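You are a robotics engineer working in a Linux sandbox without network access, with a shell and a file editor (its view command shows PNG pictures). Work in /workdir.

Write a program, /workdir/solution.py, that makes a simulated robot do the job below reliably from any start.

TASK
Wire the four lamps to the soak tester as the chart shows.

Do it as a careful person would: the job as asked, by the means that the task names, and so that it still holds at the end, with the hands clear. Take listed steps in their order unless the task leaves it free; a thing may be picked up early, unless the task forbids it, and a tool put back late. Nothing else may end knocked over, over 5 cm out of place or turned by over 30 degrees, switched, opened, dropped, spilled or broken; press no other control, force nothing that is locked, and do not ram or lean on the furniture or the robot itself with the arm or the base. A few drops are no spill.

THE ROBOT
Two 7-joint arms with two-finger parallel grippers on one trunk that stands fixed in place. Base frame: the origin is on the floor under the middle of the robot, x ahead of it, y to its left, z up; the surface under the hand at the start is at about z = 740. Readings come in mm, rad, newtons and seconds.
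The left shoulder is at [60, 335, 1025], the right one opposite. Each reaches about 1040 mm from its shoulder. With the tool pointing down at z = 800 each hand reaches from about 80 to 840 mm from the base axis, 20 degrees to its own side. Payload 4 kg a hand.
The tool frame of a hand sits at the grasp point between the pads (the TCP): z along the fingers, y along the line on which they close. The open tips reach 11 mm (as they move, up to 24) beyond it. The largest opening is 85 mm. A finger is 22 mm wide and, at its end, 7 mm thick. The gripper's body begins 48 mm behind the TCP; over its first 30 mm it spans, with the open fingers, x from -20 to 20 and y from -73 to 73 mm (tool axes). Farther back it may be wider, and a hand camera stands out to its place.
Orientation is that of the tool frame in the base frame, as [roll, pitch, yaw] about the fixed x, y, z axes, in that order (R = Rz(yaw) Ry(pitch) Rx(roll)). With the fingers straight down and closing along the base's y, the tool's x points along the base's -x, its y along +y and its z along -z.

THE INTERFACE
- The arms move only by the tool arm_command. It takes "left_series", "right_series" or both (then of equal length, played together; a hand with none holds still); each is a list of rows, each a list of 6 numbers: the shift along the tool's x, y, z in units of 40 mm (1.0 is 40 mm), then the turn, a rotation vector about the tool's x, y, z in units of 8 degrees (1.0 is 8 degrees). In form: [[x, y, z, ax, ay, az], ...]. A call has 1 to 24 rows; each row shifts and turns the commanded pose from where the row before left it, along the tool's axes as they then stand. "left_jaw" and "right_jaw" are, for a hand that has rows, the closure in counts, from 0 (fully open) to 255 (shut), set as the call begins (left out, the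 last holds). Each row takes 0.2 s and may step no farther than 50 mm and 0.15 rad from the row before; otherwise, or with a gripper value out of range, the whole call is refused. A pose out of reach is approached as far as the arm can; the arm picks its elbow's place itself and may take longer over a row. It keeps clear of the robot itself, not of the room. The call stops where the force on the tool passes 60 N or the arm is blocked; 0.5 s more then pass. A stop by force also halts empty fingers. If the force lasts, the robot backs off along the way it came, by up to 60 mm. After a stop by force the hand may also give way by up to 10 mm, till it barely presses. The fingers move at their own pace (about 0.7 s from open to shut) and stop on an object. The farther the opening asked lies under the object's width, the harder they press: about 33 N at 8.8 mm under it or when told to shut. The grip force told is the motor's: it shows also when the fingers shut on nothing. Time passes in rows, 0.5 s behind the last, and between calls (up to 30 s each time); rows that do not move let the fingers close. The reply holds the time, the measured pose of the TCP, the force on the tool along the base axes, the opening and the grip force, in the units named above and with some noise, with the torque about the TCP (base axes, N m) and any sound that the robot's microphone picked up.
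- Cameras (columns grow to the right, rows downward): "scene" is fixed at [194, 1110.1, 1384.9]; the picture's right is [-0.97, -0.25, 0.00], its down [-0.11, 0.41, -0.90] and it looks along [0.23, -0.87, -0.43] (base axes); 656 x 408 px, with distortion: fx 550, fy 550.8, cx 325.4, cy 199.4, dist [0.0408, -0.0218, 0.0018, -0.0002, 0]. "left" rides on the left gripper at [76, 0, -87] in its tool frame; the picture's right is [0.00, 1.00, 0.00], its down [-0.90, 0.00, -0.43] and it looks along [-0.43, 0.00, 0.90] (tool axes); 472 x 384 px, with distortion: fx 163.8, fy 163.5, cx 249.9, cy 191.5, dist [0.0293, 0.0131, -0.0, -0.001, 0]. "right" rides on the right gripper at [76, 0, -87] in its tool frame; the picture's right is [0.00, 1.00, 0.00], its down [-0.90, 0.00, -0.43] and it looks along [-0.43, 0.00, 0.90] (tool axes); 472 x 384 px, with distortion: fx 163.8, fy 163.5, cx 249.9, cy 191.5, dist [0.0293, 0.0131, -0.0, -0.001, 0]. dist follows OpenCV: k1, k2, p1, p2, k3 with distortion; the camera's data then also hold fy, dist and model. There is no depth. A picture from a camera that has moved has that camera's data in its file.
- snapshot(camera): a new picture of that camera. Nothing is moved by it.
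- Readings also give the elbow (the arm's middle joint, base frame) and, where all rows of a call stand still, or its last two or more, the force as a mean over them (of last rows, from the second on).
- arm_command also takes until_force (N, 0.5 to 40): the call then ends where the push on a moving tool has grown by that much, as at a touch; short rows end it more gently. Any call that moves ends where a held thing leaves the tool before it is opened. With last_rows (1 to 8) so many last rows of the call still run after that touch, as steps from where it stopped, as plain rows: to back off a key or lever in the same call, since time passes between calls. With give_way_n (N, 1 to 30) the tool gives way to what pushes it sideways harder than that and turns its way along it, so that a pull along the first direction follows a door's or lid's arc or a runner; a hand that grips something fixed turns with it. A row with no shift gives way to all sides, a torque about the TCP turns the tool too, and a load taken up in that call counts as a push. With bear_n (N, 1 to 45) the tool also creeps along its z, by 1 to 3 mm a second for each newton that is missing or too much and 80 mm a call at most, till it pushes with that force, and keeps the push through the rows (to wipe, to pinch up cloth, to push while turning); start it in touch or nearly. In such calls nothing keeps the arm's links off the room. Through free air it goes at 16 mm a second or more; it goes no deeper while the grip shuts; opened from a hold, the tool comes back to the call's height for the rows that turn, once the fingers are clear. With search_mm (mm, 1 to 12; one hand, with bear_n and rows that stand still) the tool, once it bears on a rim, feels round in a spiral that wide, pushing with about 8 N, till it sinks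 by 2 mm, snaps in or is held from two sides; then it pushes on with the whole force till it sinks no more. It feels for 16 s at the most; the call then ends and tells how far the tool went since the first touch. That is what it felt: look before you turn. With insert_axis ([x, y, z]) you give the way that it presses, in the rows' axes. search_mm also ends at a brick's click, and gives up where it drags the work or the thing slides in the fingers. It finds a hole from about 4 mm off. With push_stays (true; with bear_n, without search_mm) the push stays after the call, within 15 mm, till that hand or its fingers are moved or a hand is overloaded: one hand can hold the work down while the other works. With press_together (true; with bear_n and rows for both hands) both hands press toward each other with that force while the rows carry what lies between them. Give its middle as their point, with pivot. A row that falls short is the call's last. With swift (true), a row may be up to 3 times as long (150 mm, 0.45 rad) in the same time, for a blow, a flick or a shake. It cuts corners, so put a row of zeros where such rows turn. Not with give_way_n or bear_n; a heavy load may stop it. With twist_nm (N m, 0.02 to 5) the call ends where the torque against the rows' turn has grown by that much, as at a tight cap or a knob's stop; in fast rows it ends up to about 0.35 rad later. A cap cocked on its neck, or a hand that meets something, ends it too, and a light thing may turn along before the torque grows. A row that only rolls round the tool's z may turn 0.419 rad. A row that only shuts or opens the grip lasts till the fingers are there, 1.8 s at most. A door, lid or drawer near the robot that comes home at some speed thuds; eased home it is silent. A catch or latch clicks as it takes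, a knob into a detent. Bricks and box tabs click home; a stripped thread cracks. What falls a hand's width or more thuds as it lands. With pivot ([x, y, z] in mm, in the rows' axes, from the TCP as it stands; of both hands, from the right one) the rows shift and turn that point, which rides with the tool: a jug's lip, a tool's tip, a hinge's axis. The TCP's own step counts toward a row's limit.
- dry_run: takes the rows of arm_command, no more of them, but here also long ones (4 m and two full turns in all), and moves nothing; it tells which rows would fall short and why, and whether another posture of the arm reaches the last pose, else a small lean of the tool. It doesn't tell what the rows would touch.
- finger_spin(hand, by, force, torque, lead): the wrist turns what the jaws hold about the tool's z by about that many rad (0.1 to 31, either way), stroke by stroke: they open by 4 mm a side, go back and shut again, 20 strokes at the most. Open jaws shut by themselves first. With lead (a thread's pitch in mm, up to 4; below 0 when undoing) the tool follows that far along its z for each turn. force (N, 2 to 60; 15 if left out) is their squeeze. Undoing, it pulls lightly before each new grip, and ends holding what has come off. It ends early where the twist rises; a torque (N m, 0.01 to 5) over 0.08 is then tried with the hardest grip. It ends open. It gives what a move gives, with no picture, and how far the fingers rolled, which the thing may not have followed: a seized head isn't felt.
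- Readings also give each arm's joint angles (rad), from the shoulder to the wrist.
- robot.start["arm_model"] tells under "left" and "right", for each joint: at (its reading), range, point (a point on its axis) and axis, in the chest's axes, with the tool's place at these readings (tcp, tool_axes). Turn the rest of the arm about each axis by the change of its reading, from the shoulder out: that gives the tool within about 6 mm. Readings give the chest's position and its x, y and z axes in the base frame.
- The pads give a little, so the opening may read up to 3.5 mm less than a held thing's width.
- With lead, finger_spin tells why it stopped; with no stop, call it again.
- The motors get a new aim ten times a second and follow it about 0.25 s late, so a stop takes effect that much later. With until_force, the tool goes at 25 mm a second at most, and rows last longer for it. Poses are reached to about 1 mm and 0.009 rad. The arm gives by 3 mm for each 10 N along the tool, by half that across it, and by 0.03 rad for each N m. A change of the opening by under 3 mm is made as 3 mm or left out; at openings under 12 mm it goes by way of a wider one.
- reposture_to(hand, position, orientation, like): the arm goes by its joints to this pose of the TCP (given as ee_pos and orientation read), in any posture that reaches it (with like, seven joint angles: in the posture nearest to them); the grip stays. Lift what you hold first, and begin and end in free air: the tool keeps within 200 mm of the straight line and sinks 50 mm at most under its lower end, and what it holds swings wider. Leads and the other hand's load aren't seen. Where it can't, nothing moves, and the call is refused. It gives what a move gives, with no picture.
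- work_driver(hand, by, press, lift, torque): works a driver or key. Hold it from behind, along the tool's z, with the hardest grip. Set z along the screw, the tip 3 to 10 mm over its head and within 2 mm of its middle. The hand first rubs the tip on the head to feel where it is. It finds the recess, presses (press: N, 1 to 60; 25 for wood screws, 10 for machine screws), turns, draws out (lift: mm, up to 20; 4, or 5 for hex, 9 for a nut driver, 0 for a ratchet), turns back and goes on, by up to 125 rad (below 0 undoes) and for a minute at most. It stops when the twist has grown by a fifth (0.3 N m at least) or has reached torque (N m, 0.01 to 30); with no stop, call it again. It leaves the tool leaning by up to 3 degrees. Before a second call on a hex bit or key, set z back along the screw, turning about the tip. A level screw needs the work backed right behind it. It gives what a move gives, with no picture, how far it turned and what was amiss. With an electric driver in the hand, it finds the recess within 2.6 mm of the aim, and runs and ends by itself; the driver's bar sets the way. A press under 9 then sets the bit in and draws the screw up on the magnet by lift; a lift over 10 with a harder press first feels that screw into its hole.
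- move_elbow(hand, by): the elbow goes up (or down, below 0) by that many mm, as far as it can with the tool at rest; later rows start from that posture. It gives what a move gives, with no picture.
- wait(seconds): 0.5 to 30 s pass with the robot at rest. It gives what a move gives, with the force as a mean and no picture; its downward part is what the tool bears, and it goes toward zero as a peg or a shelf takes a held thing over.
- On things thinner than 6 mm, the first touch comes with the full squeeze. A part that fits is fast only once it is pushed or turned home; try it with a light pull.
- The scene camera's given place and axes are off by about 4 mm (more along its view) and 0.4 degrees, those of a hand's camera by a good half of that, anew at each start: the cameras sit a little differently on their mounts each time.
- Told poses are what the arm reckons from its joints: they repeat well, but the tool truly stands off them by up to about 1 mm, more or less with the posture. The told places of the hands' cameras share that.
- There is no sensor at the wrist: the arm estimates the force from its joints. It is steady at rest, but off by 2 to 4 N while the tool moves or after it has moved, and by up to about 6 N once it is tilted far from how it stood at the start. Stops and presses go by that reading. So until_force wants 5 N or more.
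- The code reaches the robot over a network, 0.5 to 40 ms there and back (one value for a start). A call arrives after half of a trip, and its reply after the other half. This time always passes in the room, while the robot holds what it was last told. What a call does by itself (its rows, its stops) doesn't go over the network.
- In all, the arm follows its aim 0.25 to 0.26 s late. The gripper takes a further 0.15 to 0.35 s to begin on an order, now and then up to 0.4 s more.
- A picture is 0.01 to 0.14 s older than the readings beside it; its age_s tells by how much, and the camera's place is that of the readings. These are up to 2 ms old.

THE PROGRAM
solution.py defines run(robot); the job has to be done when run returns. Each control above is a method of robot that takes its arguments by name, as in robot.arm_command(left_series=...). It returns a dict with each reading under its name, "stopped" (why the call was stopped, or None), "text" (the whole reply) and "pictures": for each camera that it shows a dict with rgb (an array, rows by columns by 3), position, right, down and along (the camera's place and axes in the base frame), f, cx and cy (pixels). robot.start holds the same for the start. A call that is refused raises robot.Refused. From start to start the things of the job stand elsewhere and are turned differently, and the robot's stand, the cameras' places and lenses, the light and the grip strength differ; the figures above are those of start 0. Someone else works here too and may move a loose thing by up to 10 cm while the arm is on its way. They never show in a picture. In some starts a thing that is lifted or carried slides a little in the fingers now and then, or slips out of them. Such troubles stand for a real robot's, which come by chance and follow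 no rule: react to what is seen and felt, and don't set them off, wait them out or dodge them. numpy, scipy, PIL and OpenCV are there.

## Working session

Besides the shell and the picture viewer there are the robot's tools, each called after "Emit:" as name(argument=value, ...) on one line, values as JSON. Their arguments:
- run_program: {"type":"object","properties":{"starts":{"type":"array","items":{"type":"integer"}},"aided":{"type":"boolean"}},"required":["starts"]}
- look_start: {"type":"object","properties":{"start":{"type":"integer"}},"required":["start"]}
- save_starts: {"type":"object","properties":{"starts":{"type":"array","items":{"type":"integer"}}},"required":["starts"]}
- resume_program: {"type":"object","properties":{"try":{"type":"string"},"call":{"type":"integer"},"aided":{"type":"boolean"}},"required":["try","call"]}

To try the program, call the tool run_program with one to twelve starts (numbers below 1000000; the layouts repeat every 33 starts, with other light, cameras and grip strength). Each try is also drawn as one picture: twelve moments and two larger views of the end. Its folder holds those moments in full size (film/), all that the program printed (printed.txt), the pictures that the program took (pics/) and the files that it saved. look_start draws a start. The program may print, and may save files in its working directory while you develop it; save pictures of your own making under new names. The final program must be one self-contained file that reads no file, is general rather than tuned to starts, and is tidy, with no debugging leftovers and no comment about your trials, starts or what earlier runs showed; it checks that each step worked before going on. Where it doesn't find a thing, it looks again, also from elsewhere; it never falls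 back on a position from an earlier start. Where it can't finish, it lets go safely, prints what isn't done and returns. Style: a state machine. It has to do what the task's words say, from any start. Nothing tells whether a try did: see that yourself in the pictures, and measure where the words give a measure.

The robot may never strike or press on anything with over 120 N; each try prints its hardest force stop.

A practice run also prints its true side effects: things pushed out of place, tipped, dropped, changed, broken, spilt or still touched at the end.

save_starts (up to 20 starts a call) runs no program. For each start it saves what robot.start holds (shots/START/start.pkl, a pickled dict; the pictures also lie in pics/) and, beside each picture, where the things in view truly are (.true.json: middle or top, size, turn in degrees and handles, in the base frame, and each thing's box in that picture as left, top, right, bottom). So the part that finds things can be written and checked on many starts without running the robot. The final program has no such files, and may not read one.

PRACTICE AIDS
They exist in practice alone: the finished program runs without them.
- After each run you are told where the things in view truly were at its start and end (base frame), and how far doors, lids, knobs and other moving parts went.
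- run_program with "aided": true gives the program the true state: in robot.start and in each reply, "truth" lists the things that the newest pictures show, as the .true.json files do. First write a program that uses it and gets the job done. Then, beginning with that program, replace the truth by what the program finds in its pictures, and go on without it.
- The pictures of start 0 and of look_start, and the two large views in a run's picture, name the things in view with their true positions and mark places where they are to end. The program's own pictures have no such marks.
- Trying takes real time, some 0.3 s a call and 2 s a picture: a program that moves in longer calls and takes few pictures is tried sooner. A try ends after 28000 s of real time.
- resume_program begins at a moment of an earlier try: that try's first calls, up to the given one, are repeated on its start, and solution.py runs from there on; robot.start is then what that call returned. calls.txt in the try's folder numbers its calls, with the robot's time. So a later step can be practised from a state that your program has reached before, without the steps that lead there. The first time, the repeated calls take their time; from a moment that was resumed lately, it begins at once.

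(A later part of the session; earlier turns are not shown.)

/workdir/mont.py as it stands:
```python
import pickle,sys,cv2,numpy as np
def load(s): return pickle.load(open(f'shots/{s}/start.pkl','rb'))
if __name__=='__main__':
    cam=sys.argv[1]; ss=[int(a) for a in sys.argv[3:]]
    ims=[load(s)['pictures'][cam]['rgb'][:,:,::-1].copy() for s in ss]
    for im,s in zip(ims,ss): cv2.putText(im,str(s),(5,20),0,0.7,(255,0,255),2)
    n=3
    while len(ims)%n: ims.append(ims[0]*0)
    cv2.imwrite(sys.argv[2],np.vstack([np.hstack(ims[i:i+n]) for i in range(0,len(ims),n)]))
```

View /workdir/view/sc1.png

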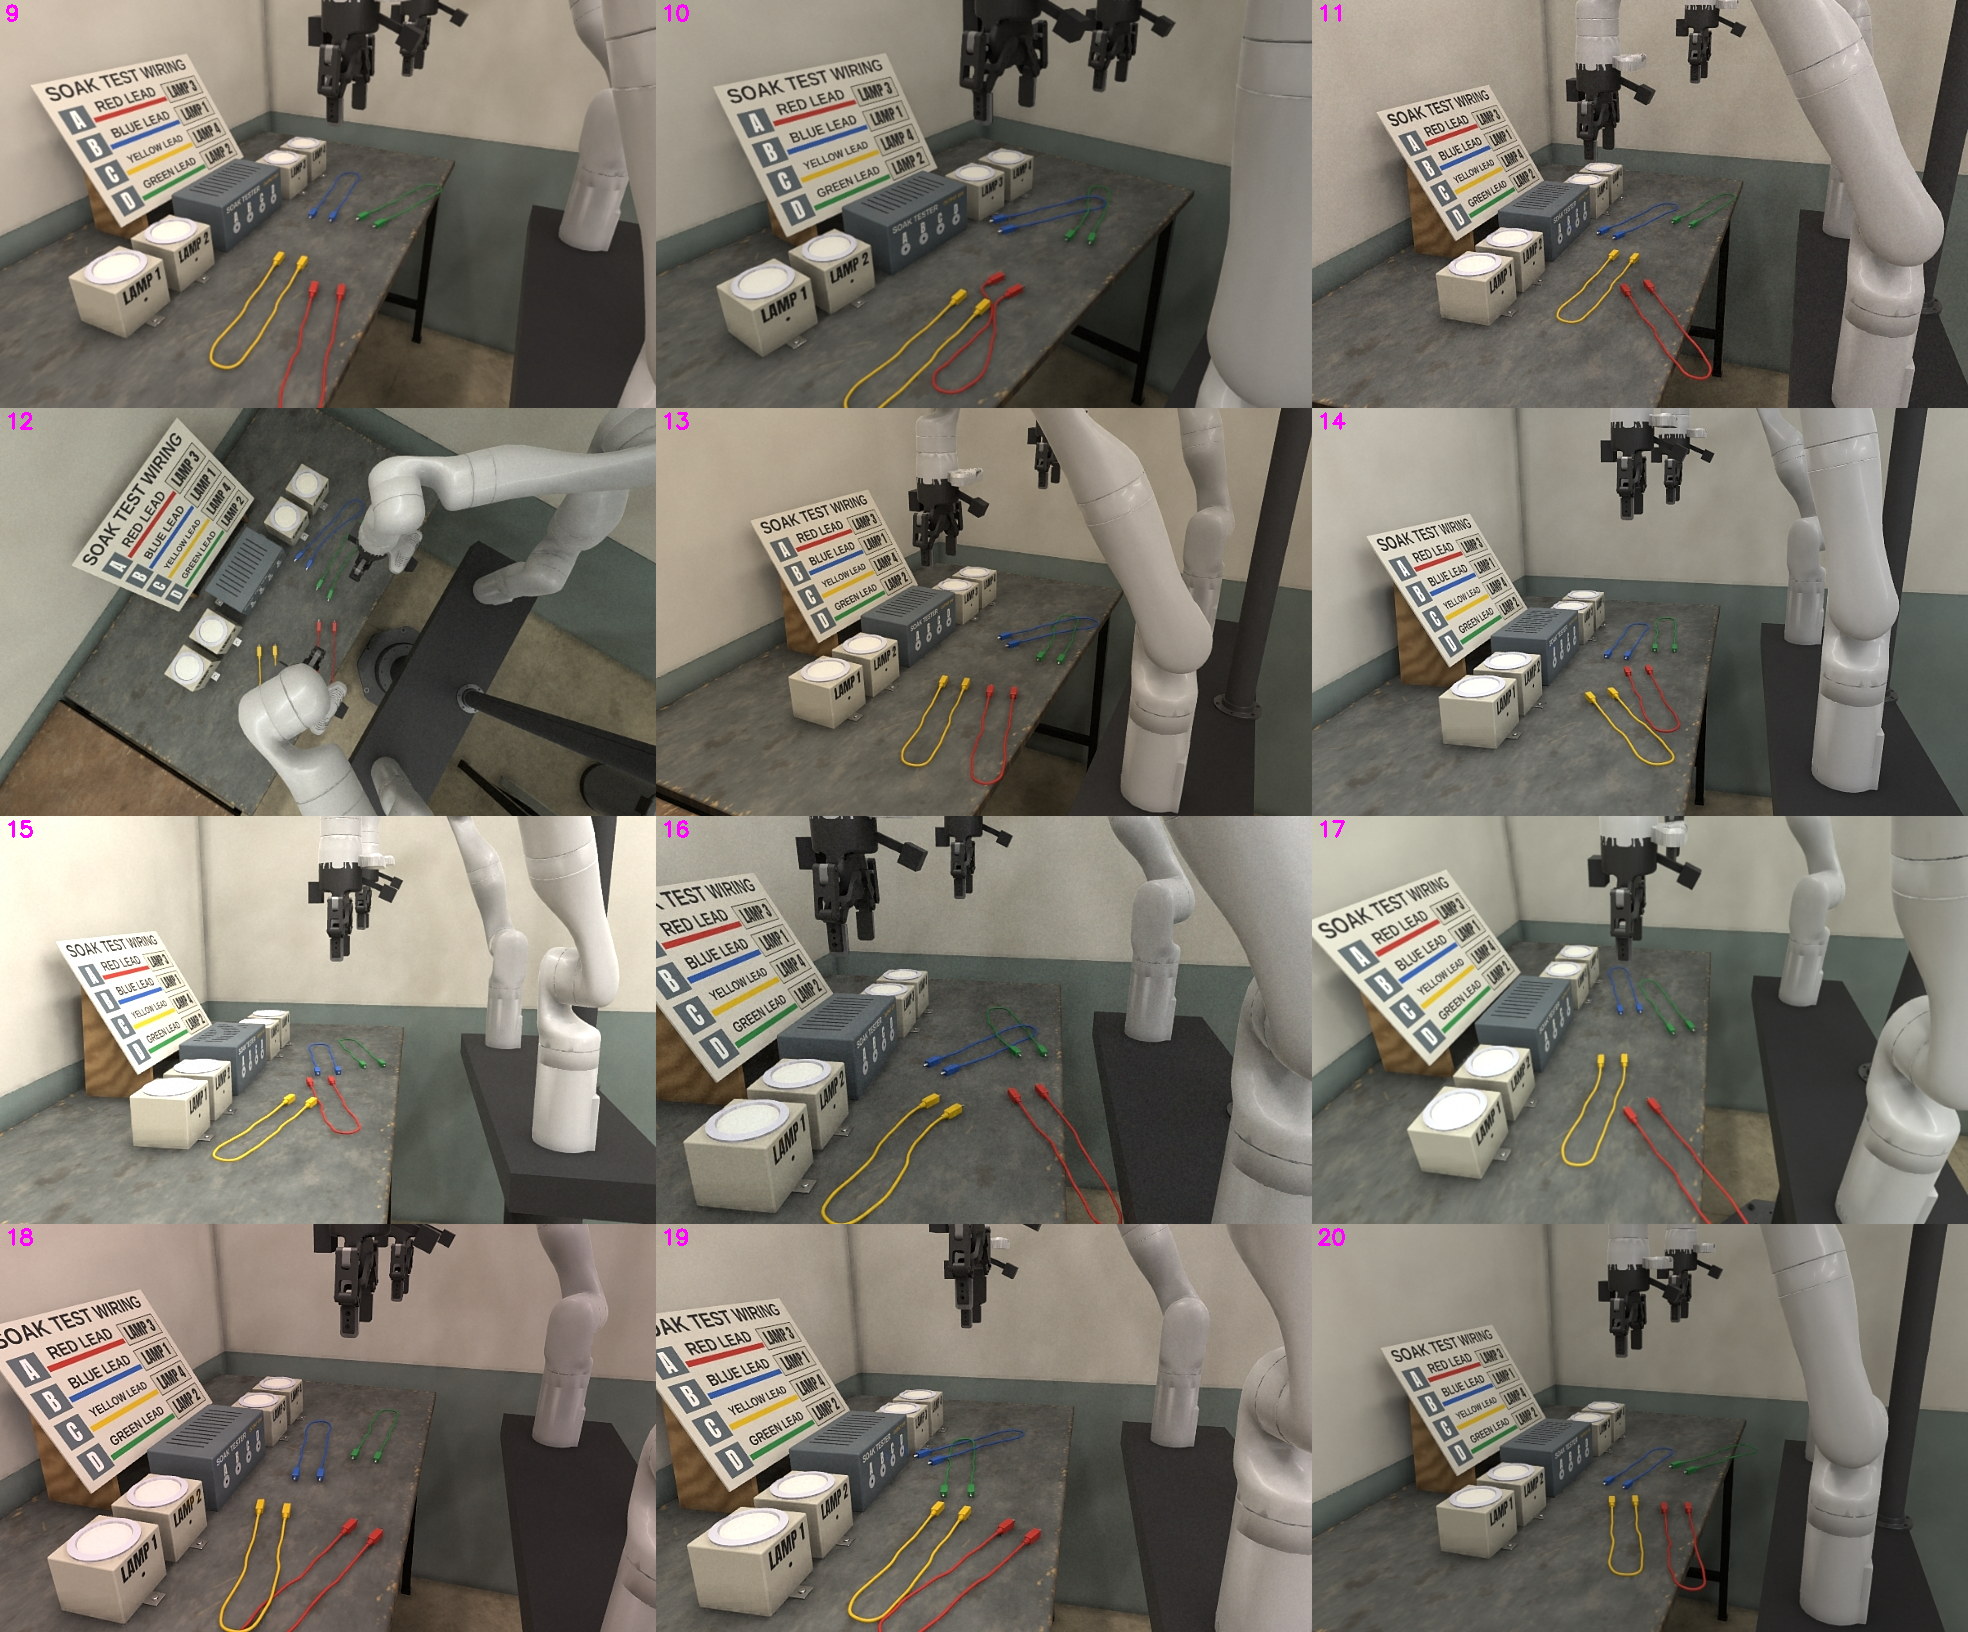

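View /workdir/view/sc2.png

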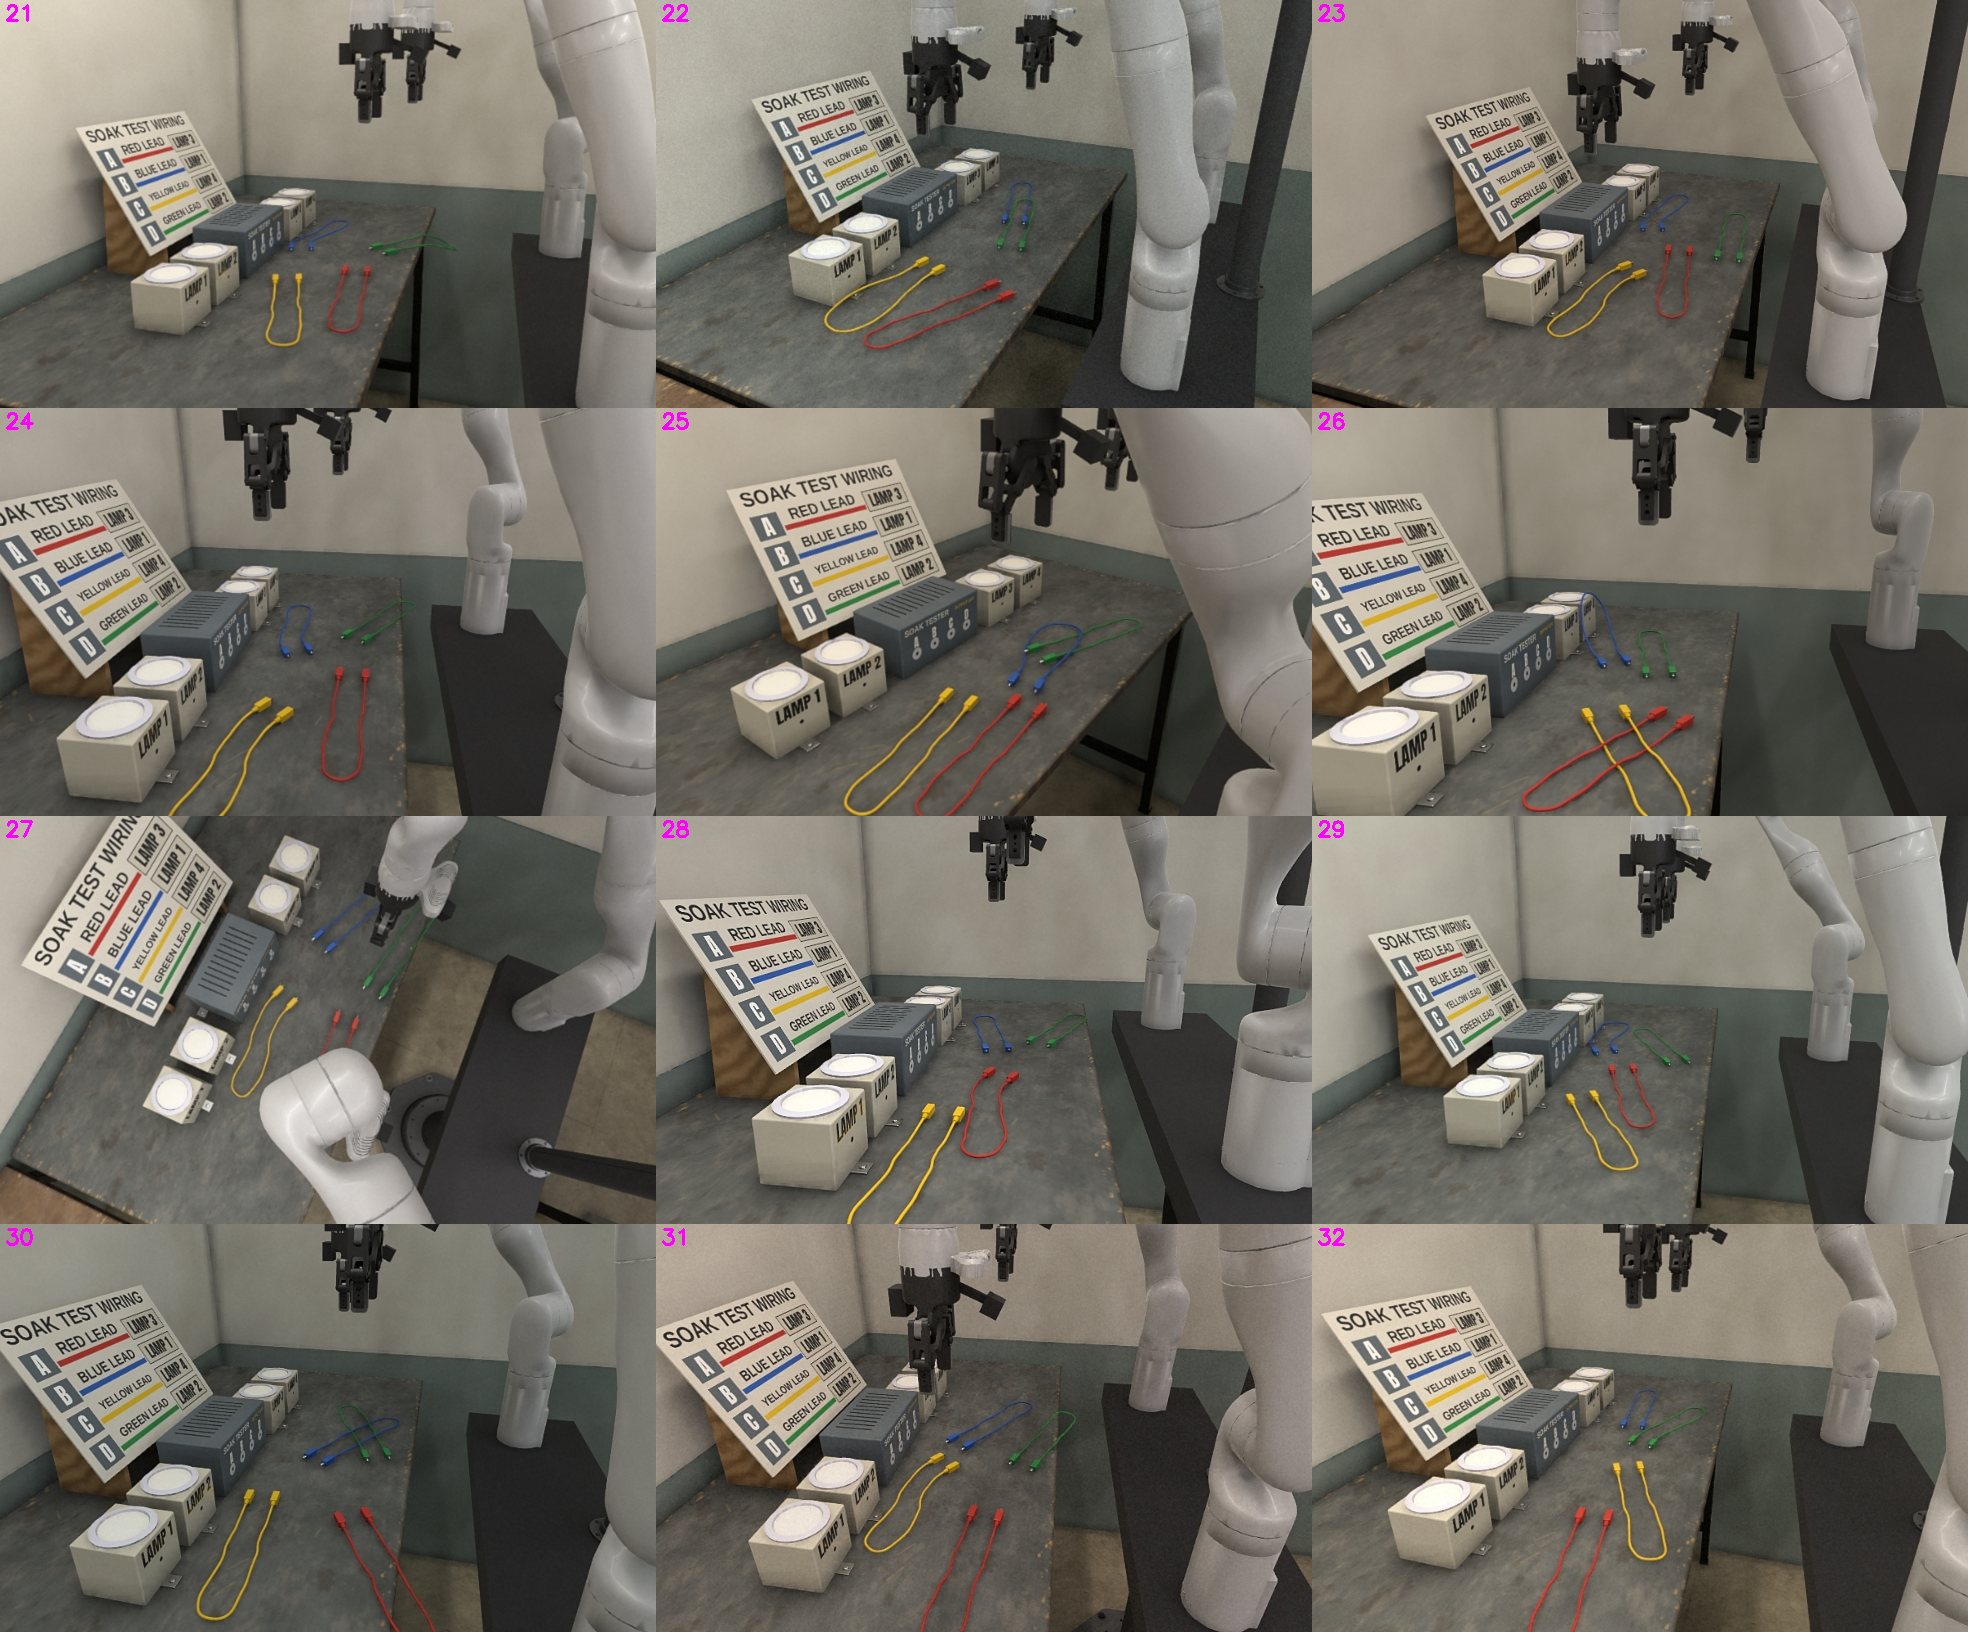

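```bash
cd /workdir && mkdir -p dev && cat > dev/base.py <<'E'
import numpy as np, cv2, pickle, time
from scipy.spatial.transform import Rotation as Rot

def pose_of(rep, hand):
    return np.array(rep[hand+'_ee_pos'], float), Rot.from_euler('xyz', rep[hand+'_orientation']).as_matrix()

def tool_axes(heading, lean=0.0):
    """heading: direction (rad) of the tool's -x on the floor; lean: fingers tipped toward the heading."""
    f = np.array([np.cos(heading), np.sin(heading), 0.0]); up = np.array([0, 0, 1.0])
    z = np.sin(lean)*f - np.cos(lean)*up
    x = -np.cos(lean)*f - np.sin(lean)*up
    return np.column_stack([x, np.cross(z, x), z])

class Bot:
    def __init__(s, robot):
        s.r = robot; s.last = robot.start; s.log = []
    def pose(s, hand): return pose_of(s.last, hand)
    def rows(s, p0, R0, p1, R1, step=40., turn=0.14):
        rv = Rot.from_matrix(R0.T@R1).as_rotvec()
        n = int(max(1, np.ceil(np.linalg.norm(p1-p0)/step), np.ceil(np.linalg.norm(rv)/turn)))
        out = []; R = R0
        for i in range(n):
            out.append(list(R.T@(p1-p0)/n/40)+list(np.degrees(rv/n)/8))
            R = R@Rot.from_rotvec(rv/n).as_matrix()
        return [[float(v) for v in r] for r in out]
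    def cmd(s, hand, rows, jaw=None, **kw):
        a = {hand+'_series': rows}
        if jaw is not None: a[hand+'_jaw'] = int(jaw)
        t=time.time()
        s.last = s.r.arm_command(**a, **kw)
        L=s.last
        print(f"[{L['clock']:.1f} rt {time.time()-t:.1f}] {hand} n={len(rows)} {kw} pos {L[hand+'_ee_pos']} F {L[hand+'_contact_force']} gap {L[hand+'_finger_gap']} gf {L[hand+'_finger_force']} stop {L['stopped']} pics {list(L.get('pictures',{}))}")
        return s.last
    def go(s, hand, p, R=None, jaw=None, step=40., **kw):
        p0, R0 = s.pose(hand)
        rows = s.rows(p0, R0, np.array(p, float), R0 if R is None else R, step)
        for i in range(0, len(rows), 24):
            s.cmd(hand, rows[i:i+24], jaw, **kw)
            if s.last['stopped']: break
        return s.last
    def snap(s, cam, tag=''):
        rep = s.r.snapshot(camera=cam)
        s.log.append(dict(tag=tag, cam=cam, pic=rep['pictures'][cam], rep={k:v for k,v in s.last.items() if k!='pictures'}, truth=rep.get('truth')))
        return rep['pictures'][cam]
    def save(s, name='log.pkl'):
        pickle.dump(s.log, open(name, 'wb'))
E
cat dev/base.py > solution.py; cat >> solution.py <<'E'
def run(robot):
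    b=Bot(robot); d=np.radians
    print(robot.start.get('truth'))
    b.go('right',[400,-350,1050])
    print(b.last['text']); print(b.last.keys())
    b.go('left',[560,0,1000],tool_axes(0,d(55))); b.snap('left','chart')
    b.go('left',[640,0,1020],tool_axes(0,d(30))); b.snap('left','chart2')
    b.go('left',[480,0,860],tool_axes(0,d(30))); b.snap('left','row')
    for y in (300,180,50,-50,-180,-300):
        b.go('left',[540,y,800],tool_axes(0,d(30))); b.snap('left','face%d'%y)
    b.snap('scene','sc')
    b.go('left',[473,-19,850],tool_axes(d(-90),0)); b.snap('left','plug')
    b.go('left',[473,-19,780],tool_axes(d(-110),0)); b.snap('left','plug')
    r=robot.snapshot(camera='left'); print(r.keys(), r['text'])
    b.save()
E
```

```text
(no output)
```

Emit:
run_program(starts=[0], aided=true)

```text
start 0: the program ran to its end; ended at 22 s after 25 calls; force stops 0; side effects: none; picture: runs/003_start0/film.png
truly, at the start (base frame, mm): red lead middle [285.0, 332.0, 742.0]; red plug middle [313.0, 176.0, 746.0], turned -148.0 degrees; red plug middle [360.0, 192.0, 746.0], turned -151.0 degrees; blue lead middle [493.0, -317.0, 742.0]; blue plug middle [409.0, -182.0, 746.0], turned -83.0 degrees; blue plug middle [455.0, -163.0, 746.0], turned -119.0 degrees; yellow lead middle [520.0, 122.0, 742.0]; yellow plug middle [473.0, -19.0, 746.0], turned 38.0 degrees; yellow plug middle [518.0, -41.0, 746.0], turned 64.0 degrees; green lead middle [355.0, -187.0, 742.0]; green plug middle [359.0, -35.0, 746.0], turned 96.0 degrees; green plug middle [409.0, -34.0, 746.0], turned 70.0 degrees
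truly, at the end (base frame, mm): red lead middle [285.0, 332.0, 742.0]; red plug middle [313.0, 176.0, 746.0], turned -148.0 degrees; red plug middle [360.0, 192.0, 746.0], turned -151.0 degrees; blue lead middle [493.0, -317.0, 742.0]; blue plug middle [409.0, -182.0, 746.0], turned -83.0 degrees; blue plug middle [455.0, -163.0, 746.0], turned -119.0 degrees; yellow lead middle [520.0, 122.0, 742.0]; yellow plug middle [473.0, -19.0, 746.0], turned 38.0 degrees; yellow plug middle [518.0, -41.0, 746.0], turned 64.0 degrees; green lead middle [355.0, -187.0, 742.0]; green plug middle [359.0, -35.0, 746.0], turned 96.0 degrees; green plug middle [409.0, -34.0, 746.0], turned 70.0 degrees
 [0.4, 0.4, -1.3] gap 85.2 gf 0.1 stop None pics []
clock: 1.7
left_ee_pos: [434.2, 151.2, 1054.5]
left_orientation: [3.142, 0.0, -3.141]
left_contact_force: [0.5, -0.1, 0.4]
left_moment: [-0.07, 0.07, 0.0]
left_finger_gap: 85.2
left_finger_force: 0.0
left_joint angles: [-0.03, 0.326, -0.656, 1.511, 0.201, 1.374, 2.503]
left_elbow: [190.9, 341.0, 1425.1]
right_ee_pos: [400.0, -350.6, 1050.7]
right_orientation: [3.142, 0.0, -3.142]
right_contact_force: [0.4, 0.4, -1.3]
right_moment: [-0.13, 0.14, -0.11]
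right_finger_gap: 85.2
right_finger_force: 0.1
right_joint angles: [-0.801, 0.161, -0.85, 1.73, 0.124, 1.309, 3.067]
right_elbow: [98.0, -380.0, 1441.1]
right joints allow a turn about the tool's z of: [6.109, 0.0]
chest position: [0.1, -0.1, 1024.7]
chest axes: [[1.0, -0.0001, 0.0], [0.0001, 1.0, 0.0], [0.0, 0.0, 1.0]]
dict_keys(['stopped', 'text', 'clock', 'left_ee_pos', 'left_orientation', 'left_contact_force', 'left_moment', 'left_finger_gap', 'left_finger_force', 'left_joint angles', 'left_elbow', 'right_ee_pos', 'right_orientation', 'right_contact_force', 'right_moment', 'right_finger_gap', 'right_finger_force', 'right_joint angles', 'right_elbow', "right joints allow a turn about the tool's z of", 'chest position', 'chest axes', 'truth', 'pictures'])
[4.0 rt 1.0] left n=7 {} pos [559.8, -0.1, 1000.5] F [-1.4, 0.1, -1.0] gap 85.2 gf 0.1 stop None pics []
[5.6 rt 0.7] left n=4 {} pos [640.1, -1.0, 1019.0] F [0.0, -0.8, -0.6] gap 85.2 gf 0.1 stop None pics []
[7.3 rt 0.7] left n=6 {} pos [480.5, 1.9, 860.5] F [-0.9, 0.2, 0.9] gap 85.2 gf 0.1 stop None pics []
[9.8 rt 1.0] left n=8 {} pos [540.5, 299.2, 799.3] F [-0.1, -0.7, 0.4] gap 85.2 gf 0.1 stop None pics []
[11.7 rt 0.7] left n=3 {} pos [541.2, 180.8, 799.7] F [-0.7, 0.4, 0.5] gap 85.2 gf 0.1 stop None pics []
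[13.9 rt 0.9] left n=4 {} pos [540.4, 49.3, 800.3] F [-0.8, 0.6, 0.7] gap 85.2 gf 0.1 stop None pics []
[15.1 rt 0.5] left n=3 {} pos [539.0, -50.5, 799.9] F [-0.8, 0.5, -1.1] gap 85.2 gf 0.0 stop None pics []
[16.4 rt 0.6] left n=4 {} pos [539.8, -179.2, 799.5] F [-0.5, 0.6, 1.0] gap 85.2 gf 0.0 stop None pics []
[17.5 rt 0.5] left n=4 {} pos [539.4, -240.1, 800.4] F [-1.6, 0.3, -0.8] gap 85.2 gf 0.0 stop None pics []
[21.1 rt 1.5] left n=12 {} pos [477.7, -29.6, 847.4] F [-0.5, -0.7, 0.7] gap 85.2 gf 0.1 stop None pics []
[21.8 rt 0.3] left n=4 {} pos [477.5, -30.3, 846.6] F [-0.3, 1.6, 0.9] gap 85.2 gf 0.0 stop None pics []
dict_keys(['stopped', 'text', 'taken', 'truth', 'pictures']) taken
```

```bash
cd /workdir && ls runs/003_start0 runs/003_start0/* | head -70; cat runs/003_start0/calls.txt | cut -c1-200; cat > dev/show.py <<'E'
import pickle,sys,cv2,numpy as np
def grid(ims,n):
    h=max(i.shape[0] for i in ims); w=max(i.shape[1] for i in ims)
    ims=[cv2.copyMakeBorder(i,0,h-i.shape[0],0,w-i.shape[1],0) for i in ims]
    while len(ims)%n: ims.append(ims[0]*0)
    return np.vstack([np.hstack(ims[i:i+n]) for i in range(0,len(ims),n)])
if __name__=='__main__':
    log=pickle.load(open(sys.argv[1]+'/log.pkl','rb')); sc=float(sys.argv[2]); n=int(sys.argv[3])
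    idx=[int(a) for a in sys.argv[4:]] or range(len(log))
    ims=[]
    for i in idx:
        im=cv2.resize(log[i]['pic']['rgb'][:,:,::-1],None,fx=sc,fy=sc,interpolation=cv2.INTER_CUBIC)
        cv2.putText(im,f"{i} {log[i]['tag']}",(5,20),0,0.6,(255,0,255),2); ims.append(im)
    cv2.imwrite('view/a.png',grid(ims,n))
E
python3 dev/show.py runs/003_start0 1.3 3 0 1 2 3 4 5 6 7 10
```

```text
runs/003_start0/calls.txt
runs/003_start0/film.png
runs/003_start0/log.pkl
runs/003_start0/printed.txt
runs/003_start0/solution.py

runs/003_start0:
calls.txt
film
film.png
log.pkl
pics
printed.txt
solution.py

runs/003_start0/film:
00_0s.png
01_0s.png
02_6s.png
03_6s.png
04_12s.png
05_12s.png
06_18s.png
07_18s.png
08_18s.png
09_18s.png
10_22s.png
11_22s.png

runs/003_start0/pics:
000_left.json
000_left.png
000_right.json
000_right.png
000_scene.json
000_scene.png
003_left.json
003_left.png
006_left.json
006_left.png
008_left.json
008_left.png
010_left.json
010_left.png
013_left.json
013_left.png
015_left.json
015_left.png
017_left.json
017_left.png
019_left.json
019_left.png
022_left.json
022_left.png
023_scene.json
023_scene.png
025_left.json
025_left.png
027_left.json
027_left.png
028_left.json
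028_left.png
1 1.7 s arm_command
2 4.0 s arm_command
3 4.0 s snapshot
4 5.6 s arm_command
5 5.6 s snapshot
6 7.3 s arm_command
7 7.3 s snapshot
8 9.8 s arm_command
9 9.8 s snapshot
10 11.7 s arm_command
11 11.7 s snapshot
12 13.9 s arm_command
13 13.9 s snapshot
14 15.1 s arm_command
15 15.1 s snapshot
16 16.4 s arm_command
17 16.4 s snapshot
18 17.5 s arm_command
19 17.5 s snapshot
20 17.5 s snapshot
21 21.1 s arm_command
22 21.1 s snapshot
23 21.8 s arm_command
24 21.8 s snapshot
25 21.8 s snapshot
```

View /workdir/view/a.png

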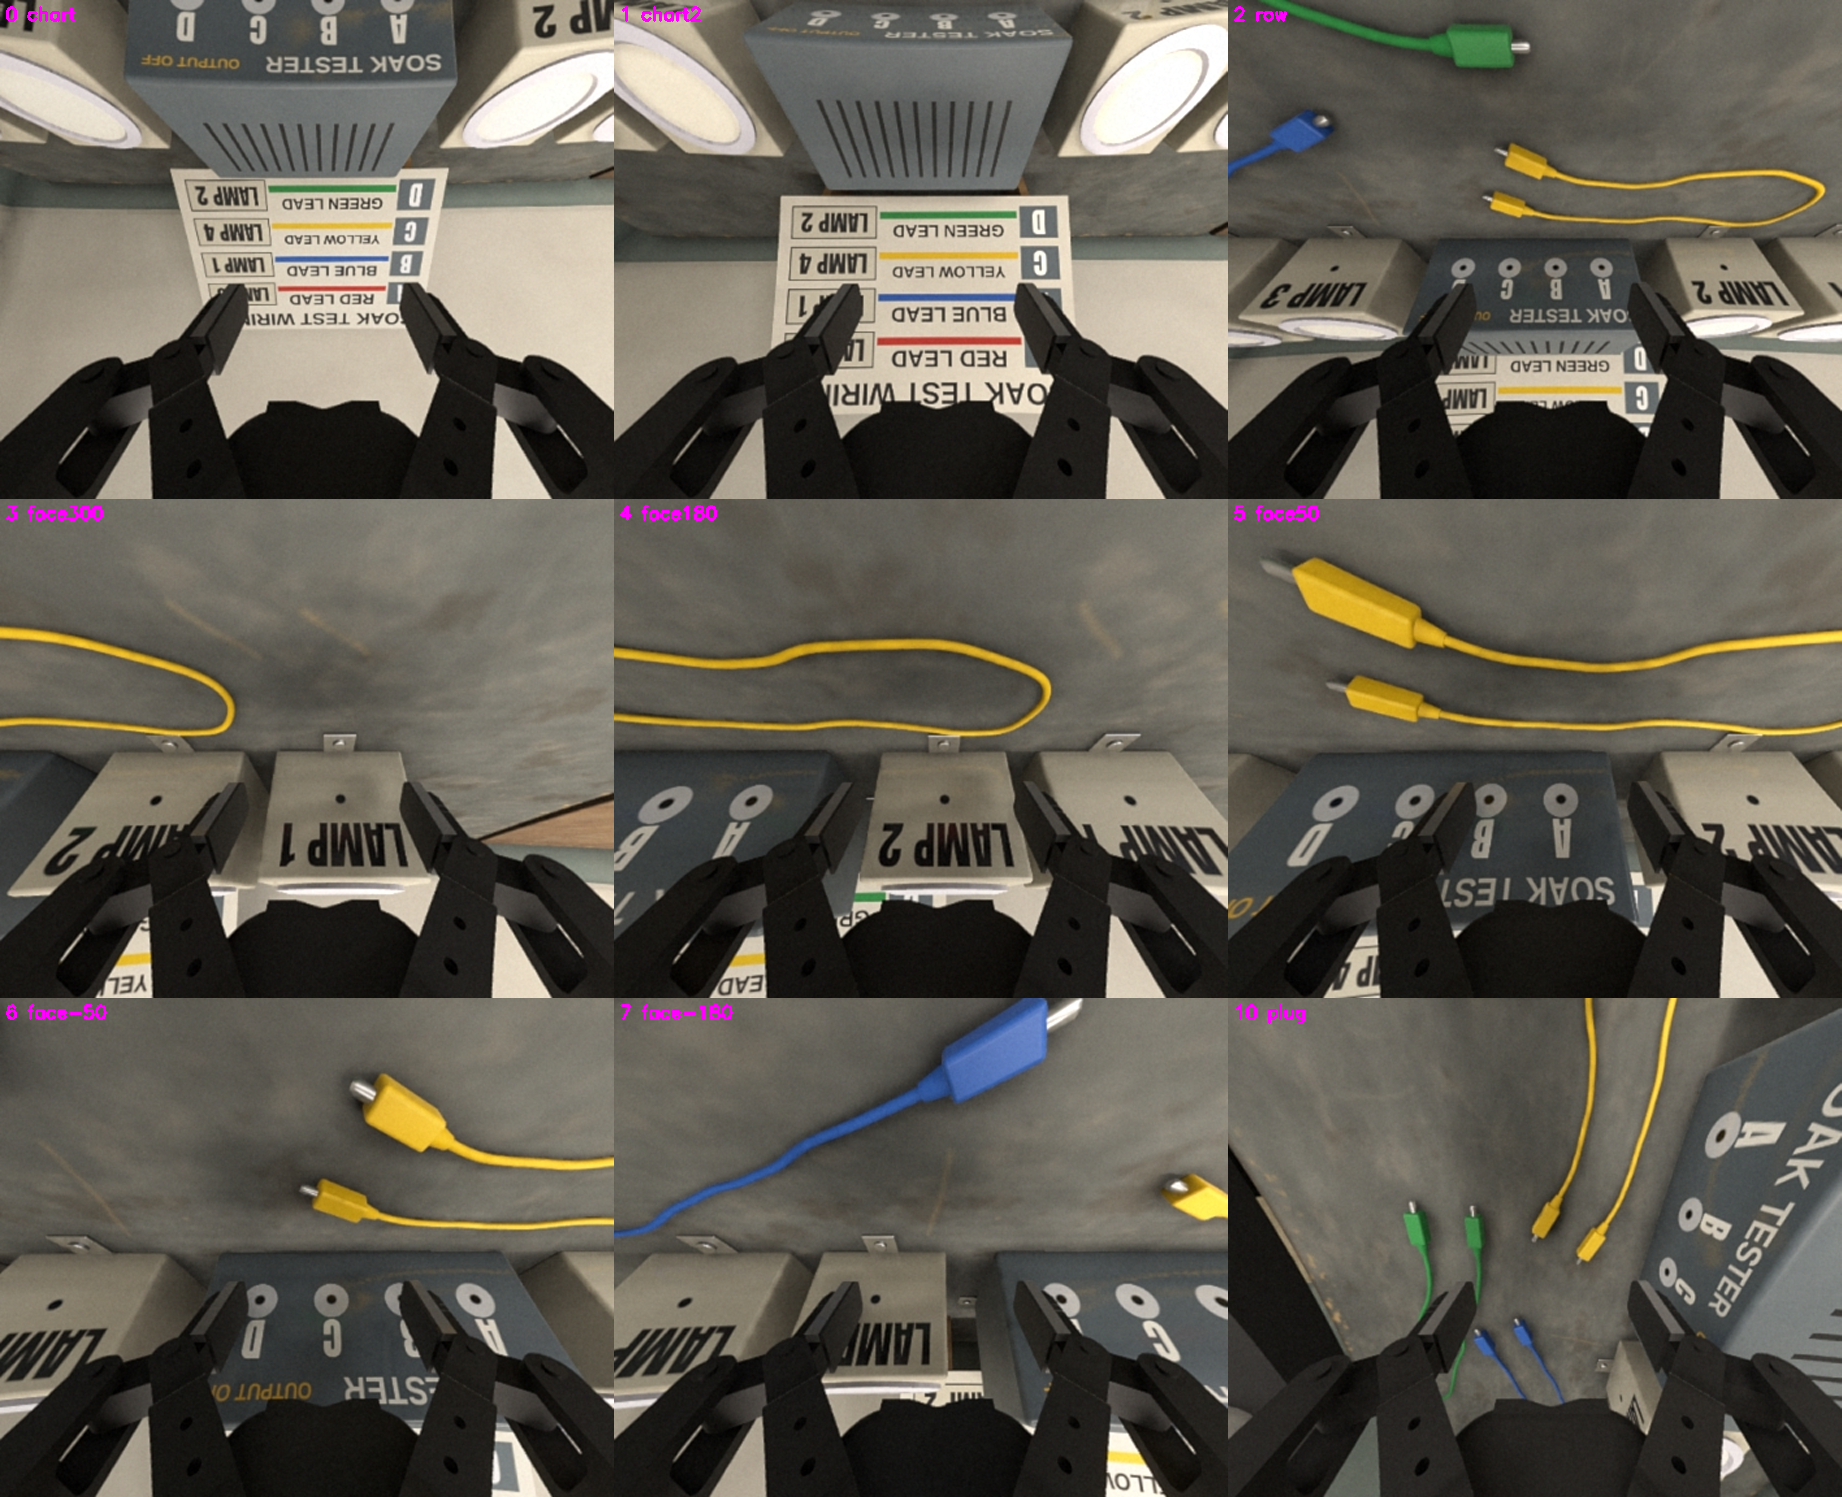

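```bash
cd /workdir && cat > dev/geo.py <<'E'
import numpy as np, cv2
def K(p): return np.array([[p['f'],0,p['cx']],[0,p.get('fy',p['f']),p['cy']],[0,0,1.]])
def Rc(p): return np.column_stack([p['right'],p['down'],p['along']])
def rays(p,uv):
    n=cv2.undistortPointsIter(np.array(uv,float).reshape(-1,1,2),K(p),np.array(p['dist'],float),None,None,(3,100,1e-9)).reshape(-1,2)
    d=np.column_stack([n,np.ones(len(n))])@Rc(p).T
    return d/np.linalg.norm(d,axis=1,keepdims=True)
def proj(p,X):
    c=(np.array(X,float).reshape(-1,3)-p['position'])@Rc(p)
    x=c[:,0]/c[:,2];y=c[:,1]/c[:,2];k1,k2,p1,p2,k3=p['dist'];r=x*x+y*y
    s=1+k1*r+k2*r*r+k3*r**3
    uv=np.column_stack([p['f']*(x*s+2*p1*x*y+p2*(r+2*x*x))+p['cx'],p['fy']*(y*s+p1*(r+2*y*y)+2*p2*x*y)+p['cy']])
    uv[c[:,2]<1]=-1e4
    return uv
def ortho(p,o,u,v,w,h,s):
    g=np.mgrid[0:h,0:w]
    X=np.array(o,float)+g[1].reshape(-1,1)*s*np.array(u)+g[0].reshape(-1,1)*s*np.array(v)
    uv=proj(p,X).reshape(h,w,2).astype(np.float32)
    return cv2.remap(p['rgb'],uv[...,0],uv[...,1],cv2.INTER_CUBIC)
def tri(obs):
    A=0;b=0
    for p,uv in obs:
        d=rays(p,[uv])[0];M=np.eye(3)-np.outer(d,d);A=A+M;b=b+M@p['position']
    X=np.linalg.solve(A,b)
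    return X,[np.round(proj(p,X)[0]-uv,2) for p,uv in obs]
E
cat > dev/t1.py <<'E'
import pickle,sys; sys.path.insert(0,'dev')
from geo import *
log=pickle.load(open('runs/003_start0/log.pkl','rb'))
for l in log: print(l['tag'],l['rep']['left_ee_pos'],l['rep']['left_orientation'],l['rep']['left_joint angles'],l['rep']['left_elbow'])
print(log[8]['rep']['text'][:900]); print(log[10]['rep']['text'][:900])
def dark(p,uv):
    g=p['rgb'].astype(float).mean(2);u,v=int(round(uv[0])),int(round(uv[1]))
    for k in range(2):
        w=g[v-5:v+6,u-6:u+7];m=np.clip((np.median(w)+w.min())/2+10-w,0,20);yy,xx=np.mgrid[v-5:v+6,u-6:u+7]
        c=np.array([(m*xx).sum(),(m*yy).sum()])/m.sum();u,v=int(round(c[0])),int(round(c[1]))
    return c
pos={2:(1228,0),3:(0,499),4:(614,499),5:(1228,499),6:(0,998),7:(614,998),10:(1228,998)}
H={'1':[(3,340,799),(4,1130,800)],'2':[(3,156,800),(4,944,799),(5,1753,800),(2,1724,268)],'A':[(4,751,801),(5,1561,799),(6,476,1300),(2,1601,267),(10,1721,1136)],'B':[(4,667,803),(5,1489,800),(2,1555,267),(10,1689,1215)],'C':[(6,331,1300),(7,1137,1300),(2,1509,267)],'D':[(5,1336,802),(6,259,1300),(2,1463,268)],'3':[(6,55,1305),(7,876,1299),(2,1333,268)]}
for k,v in H.items():
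    print(k,*tri([(log[i]['pic'],dark(log[i]['pic'],((x-pos[i][0])/1.3,(y-pos[i][1])/1.3))) for i,x,y in v]))
E
python3 dev/t1.py
```

```text
chart [559.8, -0.1, 1000.5] [3.142, 0.96, 3.141] [1.051, 0.468, 0.169, 1.892, 1.435, 0.646, 1.051] [160.1, 167.1, 1399.9]
chart2 [640.1, -1.0, 1019.0] [-3.142, 0.522, 3.141] [0.445, 0.635, -0.398, 1.236, 0.695, 0.998, 2.121] [286.0, 229.2, 1365.0]
row [480.5, 1.9, 860.5] [3.14, 0.527, -3.14] [0.771, 0.59, -0.171, 1.901, 1.072, 0.578, 1.339] [231.0, 171.0, 1375.0]
face300 [540.5, 299.2, 799.3] [-3.138, 0.522, 3.141] [-0.147, 0.641, -0.319, 2.243, 2.417, 0.33, 0.695] [307.0, 372.0, 1363.2]
face180 [541.2, 180.8, 799.7] [-3.14, 0.524, -3.142] [0.312, 0.648, -0.157, 2.147, 2.002, 0.326, 0.778] [302.0, 257.9, 1361.0]
face50 [540.4, 49.3, 800.3] [3.138, 0.522, 3.142] [0.6, 0.728, -0.161, 1.906, 1.377, 0.445, 1.178] [292.9, 177.1, 1339.9]
face-50 [539.0, -50.5, 799.9] [3.137, 0.522, 3.142] [0.695, 0.838, -0.274, 1.646, 1.164, 0.648, 1.337] [303.0, 135.2, 1306.9]
face-180 [539.8, -179.2, 799.5] [-3.14, 0.522, 3.138] [0.829, 1.025, -0.356, 1.213, 1.021, 0.888, 1.508] [306.0, 68.9, 1245.0]
face-300 [539.4, -240.1, 800.4] [-3.138, 0.527, -3.138] [0.911, 1.141, -0.375, 0.934, 0.97, 1.023, 1.606] [297.9, 31.9, 1201.9]
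sc [539.4, -240.1, 800.4] [-3.138, 0.527, -3.138] [0.911, 1.141, -0.375, 0.934, 0.97, 1.023, 1.606] [297.9, 31.9, 1201.9]
plug [477.7, -29.6, 847.4] [3.122, 0.023, 1.649] [0.147, 1.45, -1.775, 1.41, 1.503, 1.77, 3.06] [474.0, 282.1, 1081.9]
plug [477.5, -30.3, 846.6] [3.122, 0.023, 1.639] [0.164, 1.508, -1.864, 1.41, 1.576, 1.848, 3.063] [475.8, 275.1, 1056.9]
clock: 17.5
left_ee_pos: [539.4, -240.1, 800.4]
left_orientation: [-3.138, 0.527, -3.138]
left_contact_force: [-1.6, 0.3, -0.8]
left_moment: [-0.01, -0.23, -0.23]
left_finger_gap: 85.2
left_finger_force: 0.0
left_joint angles: [0.911, 1.141, -0.375, 0.934, 0.97, 1.023, 1.606]
left_elbow: [297.9, 31.9, 1201.9]
left hand out of reach, approached as far as the arm can: row 3 (row 3: the arm would meet the other arm; short by 30.0 mm and 0.0 rad)
right_ee_pos: [400.3, -349.9, 1050.7]
right_orientation: [-3.14, -0.001, -3.142]
right_contact_force: [-0.1, -0.3, -1.9]
right_moment: [-0.08, -0.12, -0.02]
right_finger_gap: 85.2
right_finger_force: 0.1
right_joint angles: [-0.798, 0.161, -0.85, 1.728, 0.127, 1.309, 3.063]
right_elbow: [98.0, -380.1, 1440.9]
left joints allow a turn about the tool's z of: [1.396, -5.411]
chest position: [0.1, -0.1, 1024.7]
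chest axes: [[1.0, 0.0, 0.0], [0.0, 1.0, 0
clock: 21.1
left_ee_pos: [477.7, -29.6, 847.4]
left_orientation: [3.122, 0.023, 1.649]
left_contact_force: [-0.5, -0.7, 0.7]
left_moment: [0.12, -0.08, 0.01]
left_finger_gap: 85.2
left_finger_force: 0.1
left_joint angles: [0.147, 1.45, -1.775, 1.41, 1.503, 1.77, 3.06]
left_elbow: [474.0, 282.1, 1081.9]
left hand out of reach, approached as far as the arm can: row 12 (row 12: joint 7 at its end (1 is at the shoulder); short by 12.0 mm and 0.087 rad)
right_ee_pos: [400.4, -349.7, 1050.8]
right_orientation: [-3.14, -0.001, -3.142]
right_contact_force: [-0.4, -0.8, -1.4]
right_moment: [0.01, -0.23, -0.04]
right_finger_gap: 85.2
right_finger_force: 0.1
right_joint angles: [-0.798, 0.161, -0.85, 1.728, 0.127, 1.309, 3.063]
right_elbow: [98.0, -380.1, 1440.9]
left joints allow a turn about the tool's z of: [0.0, -6.283]
chest position: [0.1, -0.1, 1024.7]
chest axes: [[1.0, 0.0, 0.0], [0.0, 1.0
1 [573.49892231 310.03361714 782.57246744] [array([0.02, 0.29]), array([-0.07, -0.32])]
2 [572.8559095  184.9652421  783.13617085] [array([-0.11,  0.14]), array([ 0.07, -0.56]), array([0.11, 0.34]), array([-0.  ,  0.05])]
A [574.46137198  55.57446195 782.92308929] [array([ 1.77, -0.6 ]), array([0.17, 0.1 ]), array([1.31, 0.46]), array([-0.42,  0.51]), array([-1.91,  1.52])]
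B [574.02771114   5.60472015 783.56362088] [array([ 1.49, -0.42]), array([0.46, 0.51]), array([0.17, 0.3 ]), array([-1.46,  0.91])]
C [573.56792194 -45.49955848 782.90253154] [array([ 0.34, -0.39]), array([-0.06,  0.7 ]), array([-0.15, -0.19])]
D [575.0895095  -95.59055985 783.11332769] [array([0.45, 0.07]), array([0.6 , 0.26]), array([-0.6 , -0.24])]
3 [ 571.77280338 -222.81990755  784.47491491] [array([ 0.66, -0.2 ]), array([-0.21,  0.96]), array([-0.11, -0.5 ])]
```

```bash
cd /workdir && cat > dev/t2.py <<'E'
import pickle,sys,json; sys.path.insert(0,'dev'); sys.path.insert(0,'.')
from geo import *
from mont import load
from show import grid
ims=[]
for s in range(33):
    d=load(s)
    for c in ('left','right'):
        p=d['pictures'][c]; rgb=p['rgb'].astype(float)
        o=ortho(p,[400,-300,740],[0,1,0],[1,0,0],120,24,5); w=np.median(o.reshape(-1,3),0)
        out=[]
        seen=set()
        for t in json.load(open(f'shots/{s}/pics/000_{c}.true.json'))['things']:
            if 'plug' in t['name'] and t['name'] not in seen:
                seen.add(t['name'])
                u,v=np.round(proj(p,t['centre'])[0]).astype(int)
                if not(2<u<469 and 2<v<380): continue
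                q=rgb[v-1:v+2,u-1:u+2].reshape(-1,3).mean(0)/w
                h=cv2.cvtColor(q.astype(np.float32).reshape(1,1,3),cv2.COLOR_RGB2HSV)[0,0]
                out.append(f"{t['name'][0]} h{h[0]:.0f} s{h[1]:.2f} v{h[2]:.2f}")
        if s<14: print(s,c,w,' | '.join(out))
log=pickle.load(open('runs/003_start0/log.pkl','rb'))
for i,c in ((2,(409,-34)),(5,(473,-19)),(6,(473,-19)),(7,(455,-163)),(10,(473,-19)),(10,(409,-34))):
    for z in (746.5,753):
        im=ortho(log[i]['pic'],[c[0]+25,c[1]+40,z],[0,-1,0],[-1,0,0],400,250,0.2)[:,:,::-1].copy()
        for k in range(0,400,50): cv2.line(im,(k,0),(k,8),(255,255,255))
        ims.append(im)
cv2.imwrite('view/a.png',grid(ims,4))
E
python3 dev/t2.py
```

```text
0 left [127. 122. 109.] r h1 s0.54 v1.85 | b h222 s0.66 v1.48 | y h54 s0.51 v1.95 | g h137 s0.49 v1.32
0 right [119. 117. 105.] r h1 s0.55 v1.81 | b h224 s0.56 v1.58 | y h55 s0.42 v1.90 | g h134 s0.42 v1.19
1 left [113.  107.   95.5] r h360 s0.58 v1.76 | b h223 s0.61 v1.83 | y h50 s0.55 v2.24 | g h136 s0.46 v1.46
1 right [92. 93. 85.] r h0 s0.58 v1.89 | b h225 s0.57 v1.88 | y h48 s0.60 v2.32 | g h136 s0.40 v1.57
2 left [106. 107. 100.] r h2 s0.60 v1.79 | b h223 s0.61 v1.90 | y h53 s0.44 v2.06 | g h135 s0.47 v1.44
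2 right [124. 117. 103.] r h0 s0.51 v1.55 | b h223 s0.54 v1.69 | y h52 s0.47 v1.87 | g h136 s0.39 v1.40
3 left [145. 136. 127.] r h3 s0.54 v1.73 | b h220 s0.64 v1.89 | y h69 s0.40 v1.88 | g h135 s0.57 v1.39
3 right [99. 97. 93.] r h1 s0.54 v1.98 | b h223 s0.53 v1.95 | y h49 s0.60 v2.37 | g h136 s0.42 v1.56
4 left [122. 120. 113.] r h1 s0.52 v1.72 | b h221 s0.57 v1.56 | y h53 s0.53 v1.91 | g h137 s0.48 v1.33
4 right [106. 102.  92.] r h0 s0.53 v1.98 | b h223 s0.58 v1.80 | y h48 s0.64 v2.17 | g h136 s0.40 v1.59
5 left [122. 118. 109.] r h359 s0.45 v1.88 | b h222 s0.61 v1.50 | y h51 s0.55 v1.87 | g h137 s0.47 v0.94
5 right [118. 118. 110.] r h1 s0.53 v1.80 | b h222 s0.57 v1.74 | y h54 s0.46 v1.88 | g h136 s0.37 v1.51
6 left [102. 126. 132.] r h360 s0.50 v2.00 | b h221 s0.64 v1.86 | y h52 s0.49 v2.11 | g h136 s0.45 v1.43
6 right [111. 109. 102.] r h0 s0.53 v1.81 | b h223 s0.53 v1.75 | y h46 s0.58 v1.29 | g h136 s0.46 v1.51
7 left [98. 99. 91.] r h0 s0.54 v2.32 | b h222 s0.63 v2.06 | y h46 s0.66 v2.49 | g h134 s0.56 v1.44
7 right [97. 98. 92.] r h1 s0.48 v1.18 | b h223 s0.58 v1.80 | y h44 s0.57 v2.16 | g h133 s0.36 v1.05
8 left [111. 106.  95.] r h360 s0.52 v2.03 | b h222 s0.64 v1.81 | y h50 s0.58 v1.93 | g h137 s0.51 v1.43
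8 right [89. 97. 93.] r h0 s0.52 v1.99 | b h223 s0.61 v1.71 | y h49 s0.52 v2.18 | g h135 s0.39 v1.52
9 left [122.  117.5 110. ] r h1 s0.46 v1.83 | b h221 s0.64 v1.75 | y h54 s0.53 v2.03 | g h136 s0.52 v1.38
9 right [119. 111. 102.] r h1 s0.56 v1.97 | b h222 s0.58 v1.87 | y h53 s0.59 v2.14 | g h136 s0.40 v1.62
10 left [104.  99.  89.] r h360 s0.54 v1.95 | b h222 s0.68 v1.70 | y h53 s0.49 v2.27 | g h136 s0.55 v1.43
10 right [105.  97.  86.] r h0 s0.53 v2.00 | b h222 s0.62 v1.89 | y h50 s0.57 v2.34 | g h136 s0.40 v1.58
11 left [107. 109. 104.] r h360 s0.53 v2.01 | b h221 s0.66 v1.97 | y h51 s0.58 v2.21 | g h136 s0.59 v1.44
11 right [105. 103.  98.] r h1 s0.53 v1.87 | b h223 s0.55 v1.79 | y h49 s0.58 v2.20 | g h137 s0.40 v1.43
12 left [130. 128. 116.] r h359 s0.50 v1.54 | b h223 s0.60 v1.74 | y h59 s0.40 v1.78 | g h136 s0.46 v1.44
12 right [117. 113. 100.] r h360 s0.51 v1.97 | b h222 s0.63 v1.72 | y h52 s0.53 v2.09 | g h138 s0.41 v1.53
13 left [122. 121. 111.] r h1 s0.58 v1.87 | b h222 s0.65 v1.54 | y h55 s0.48 v2.09 | g h136 s0.55 v1.40
13 right [101.  99.  90.] r h1 s0.57 v2.05 | b h224 s0.53 v1.91 | y h46 s0.66 v2.19 | g h134 s0.44 v1.59
```

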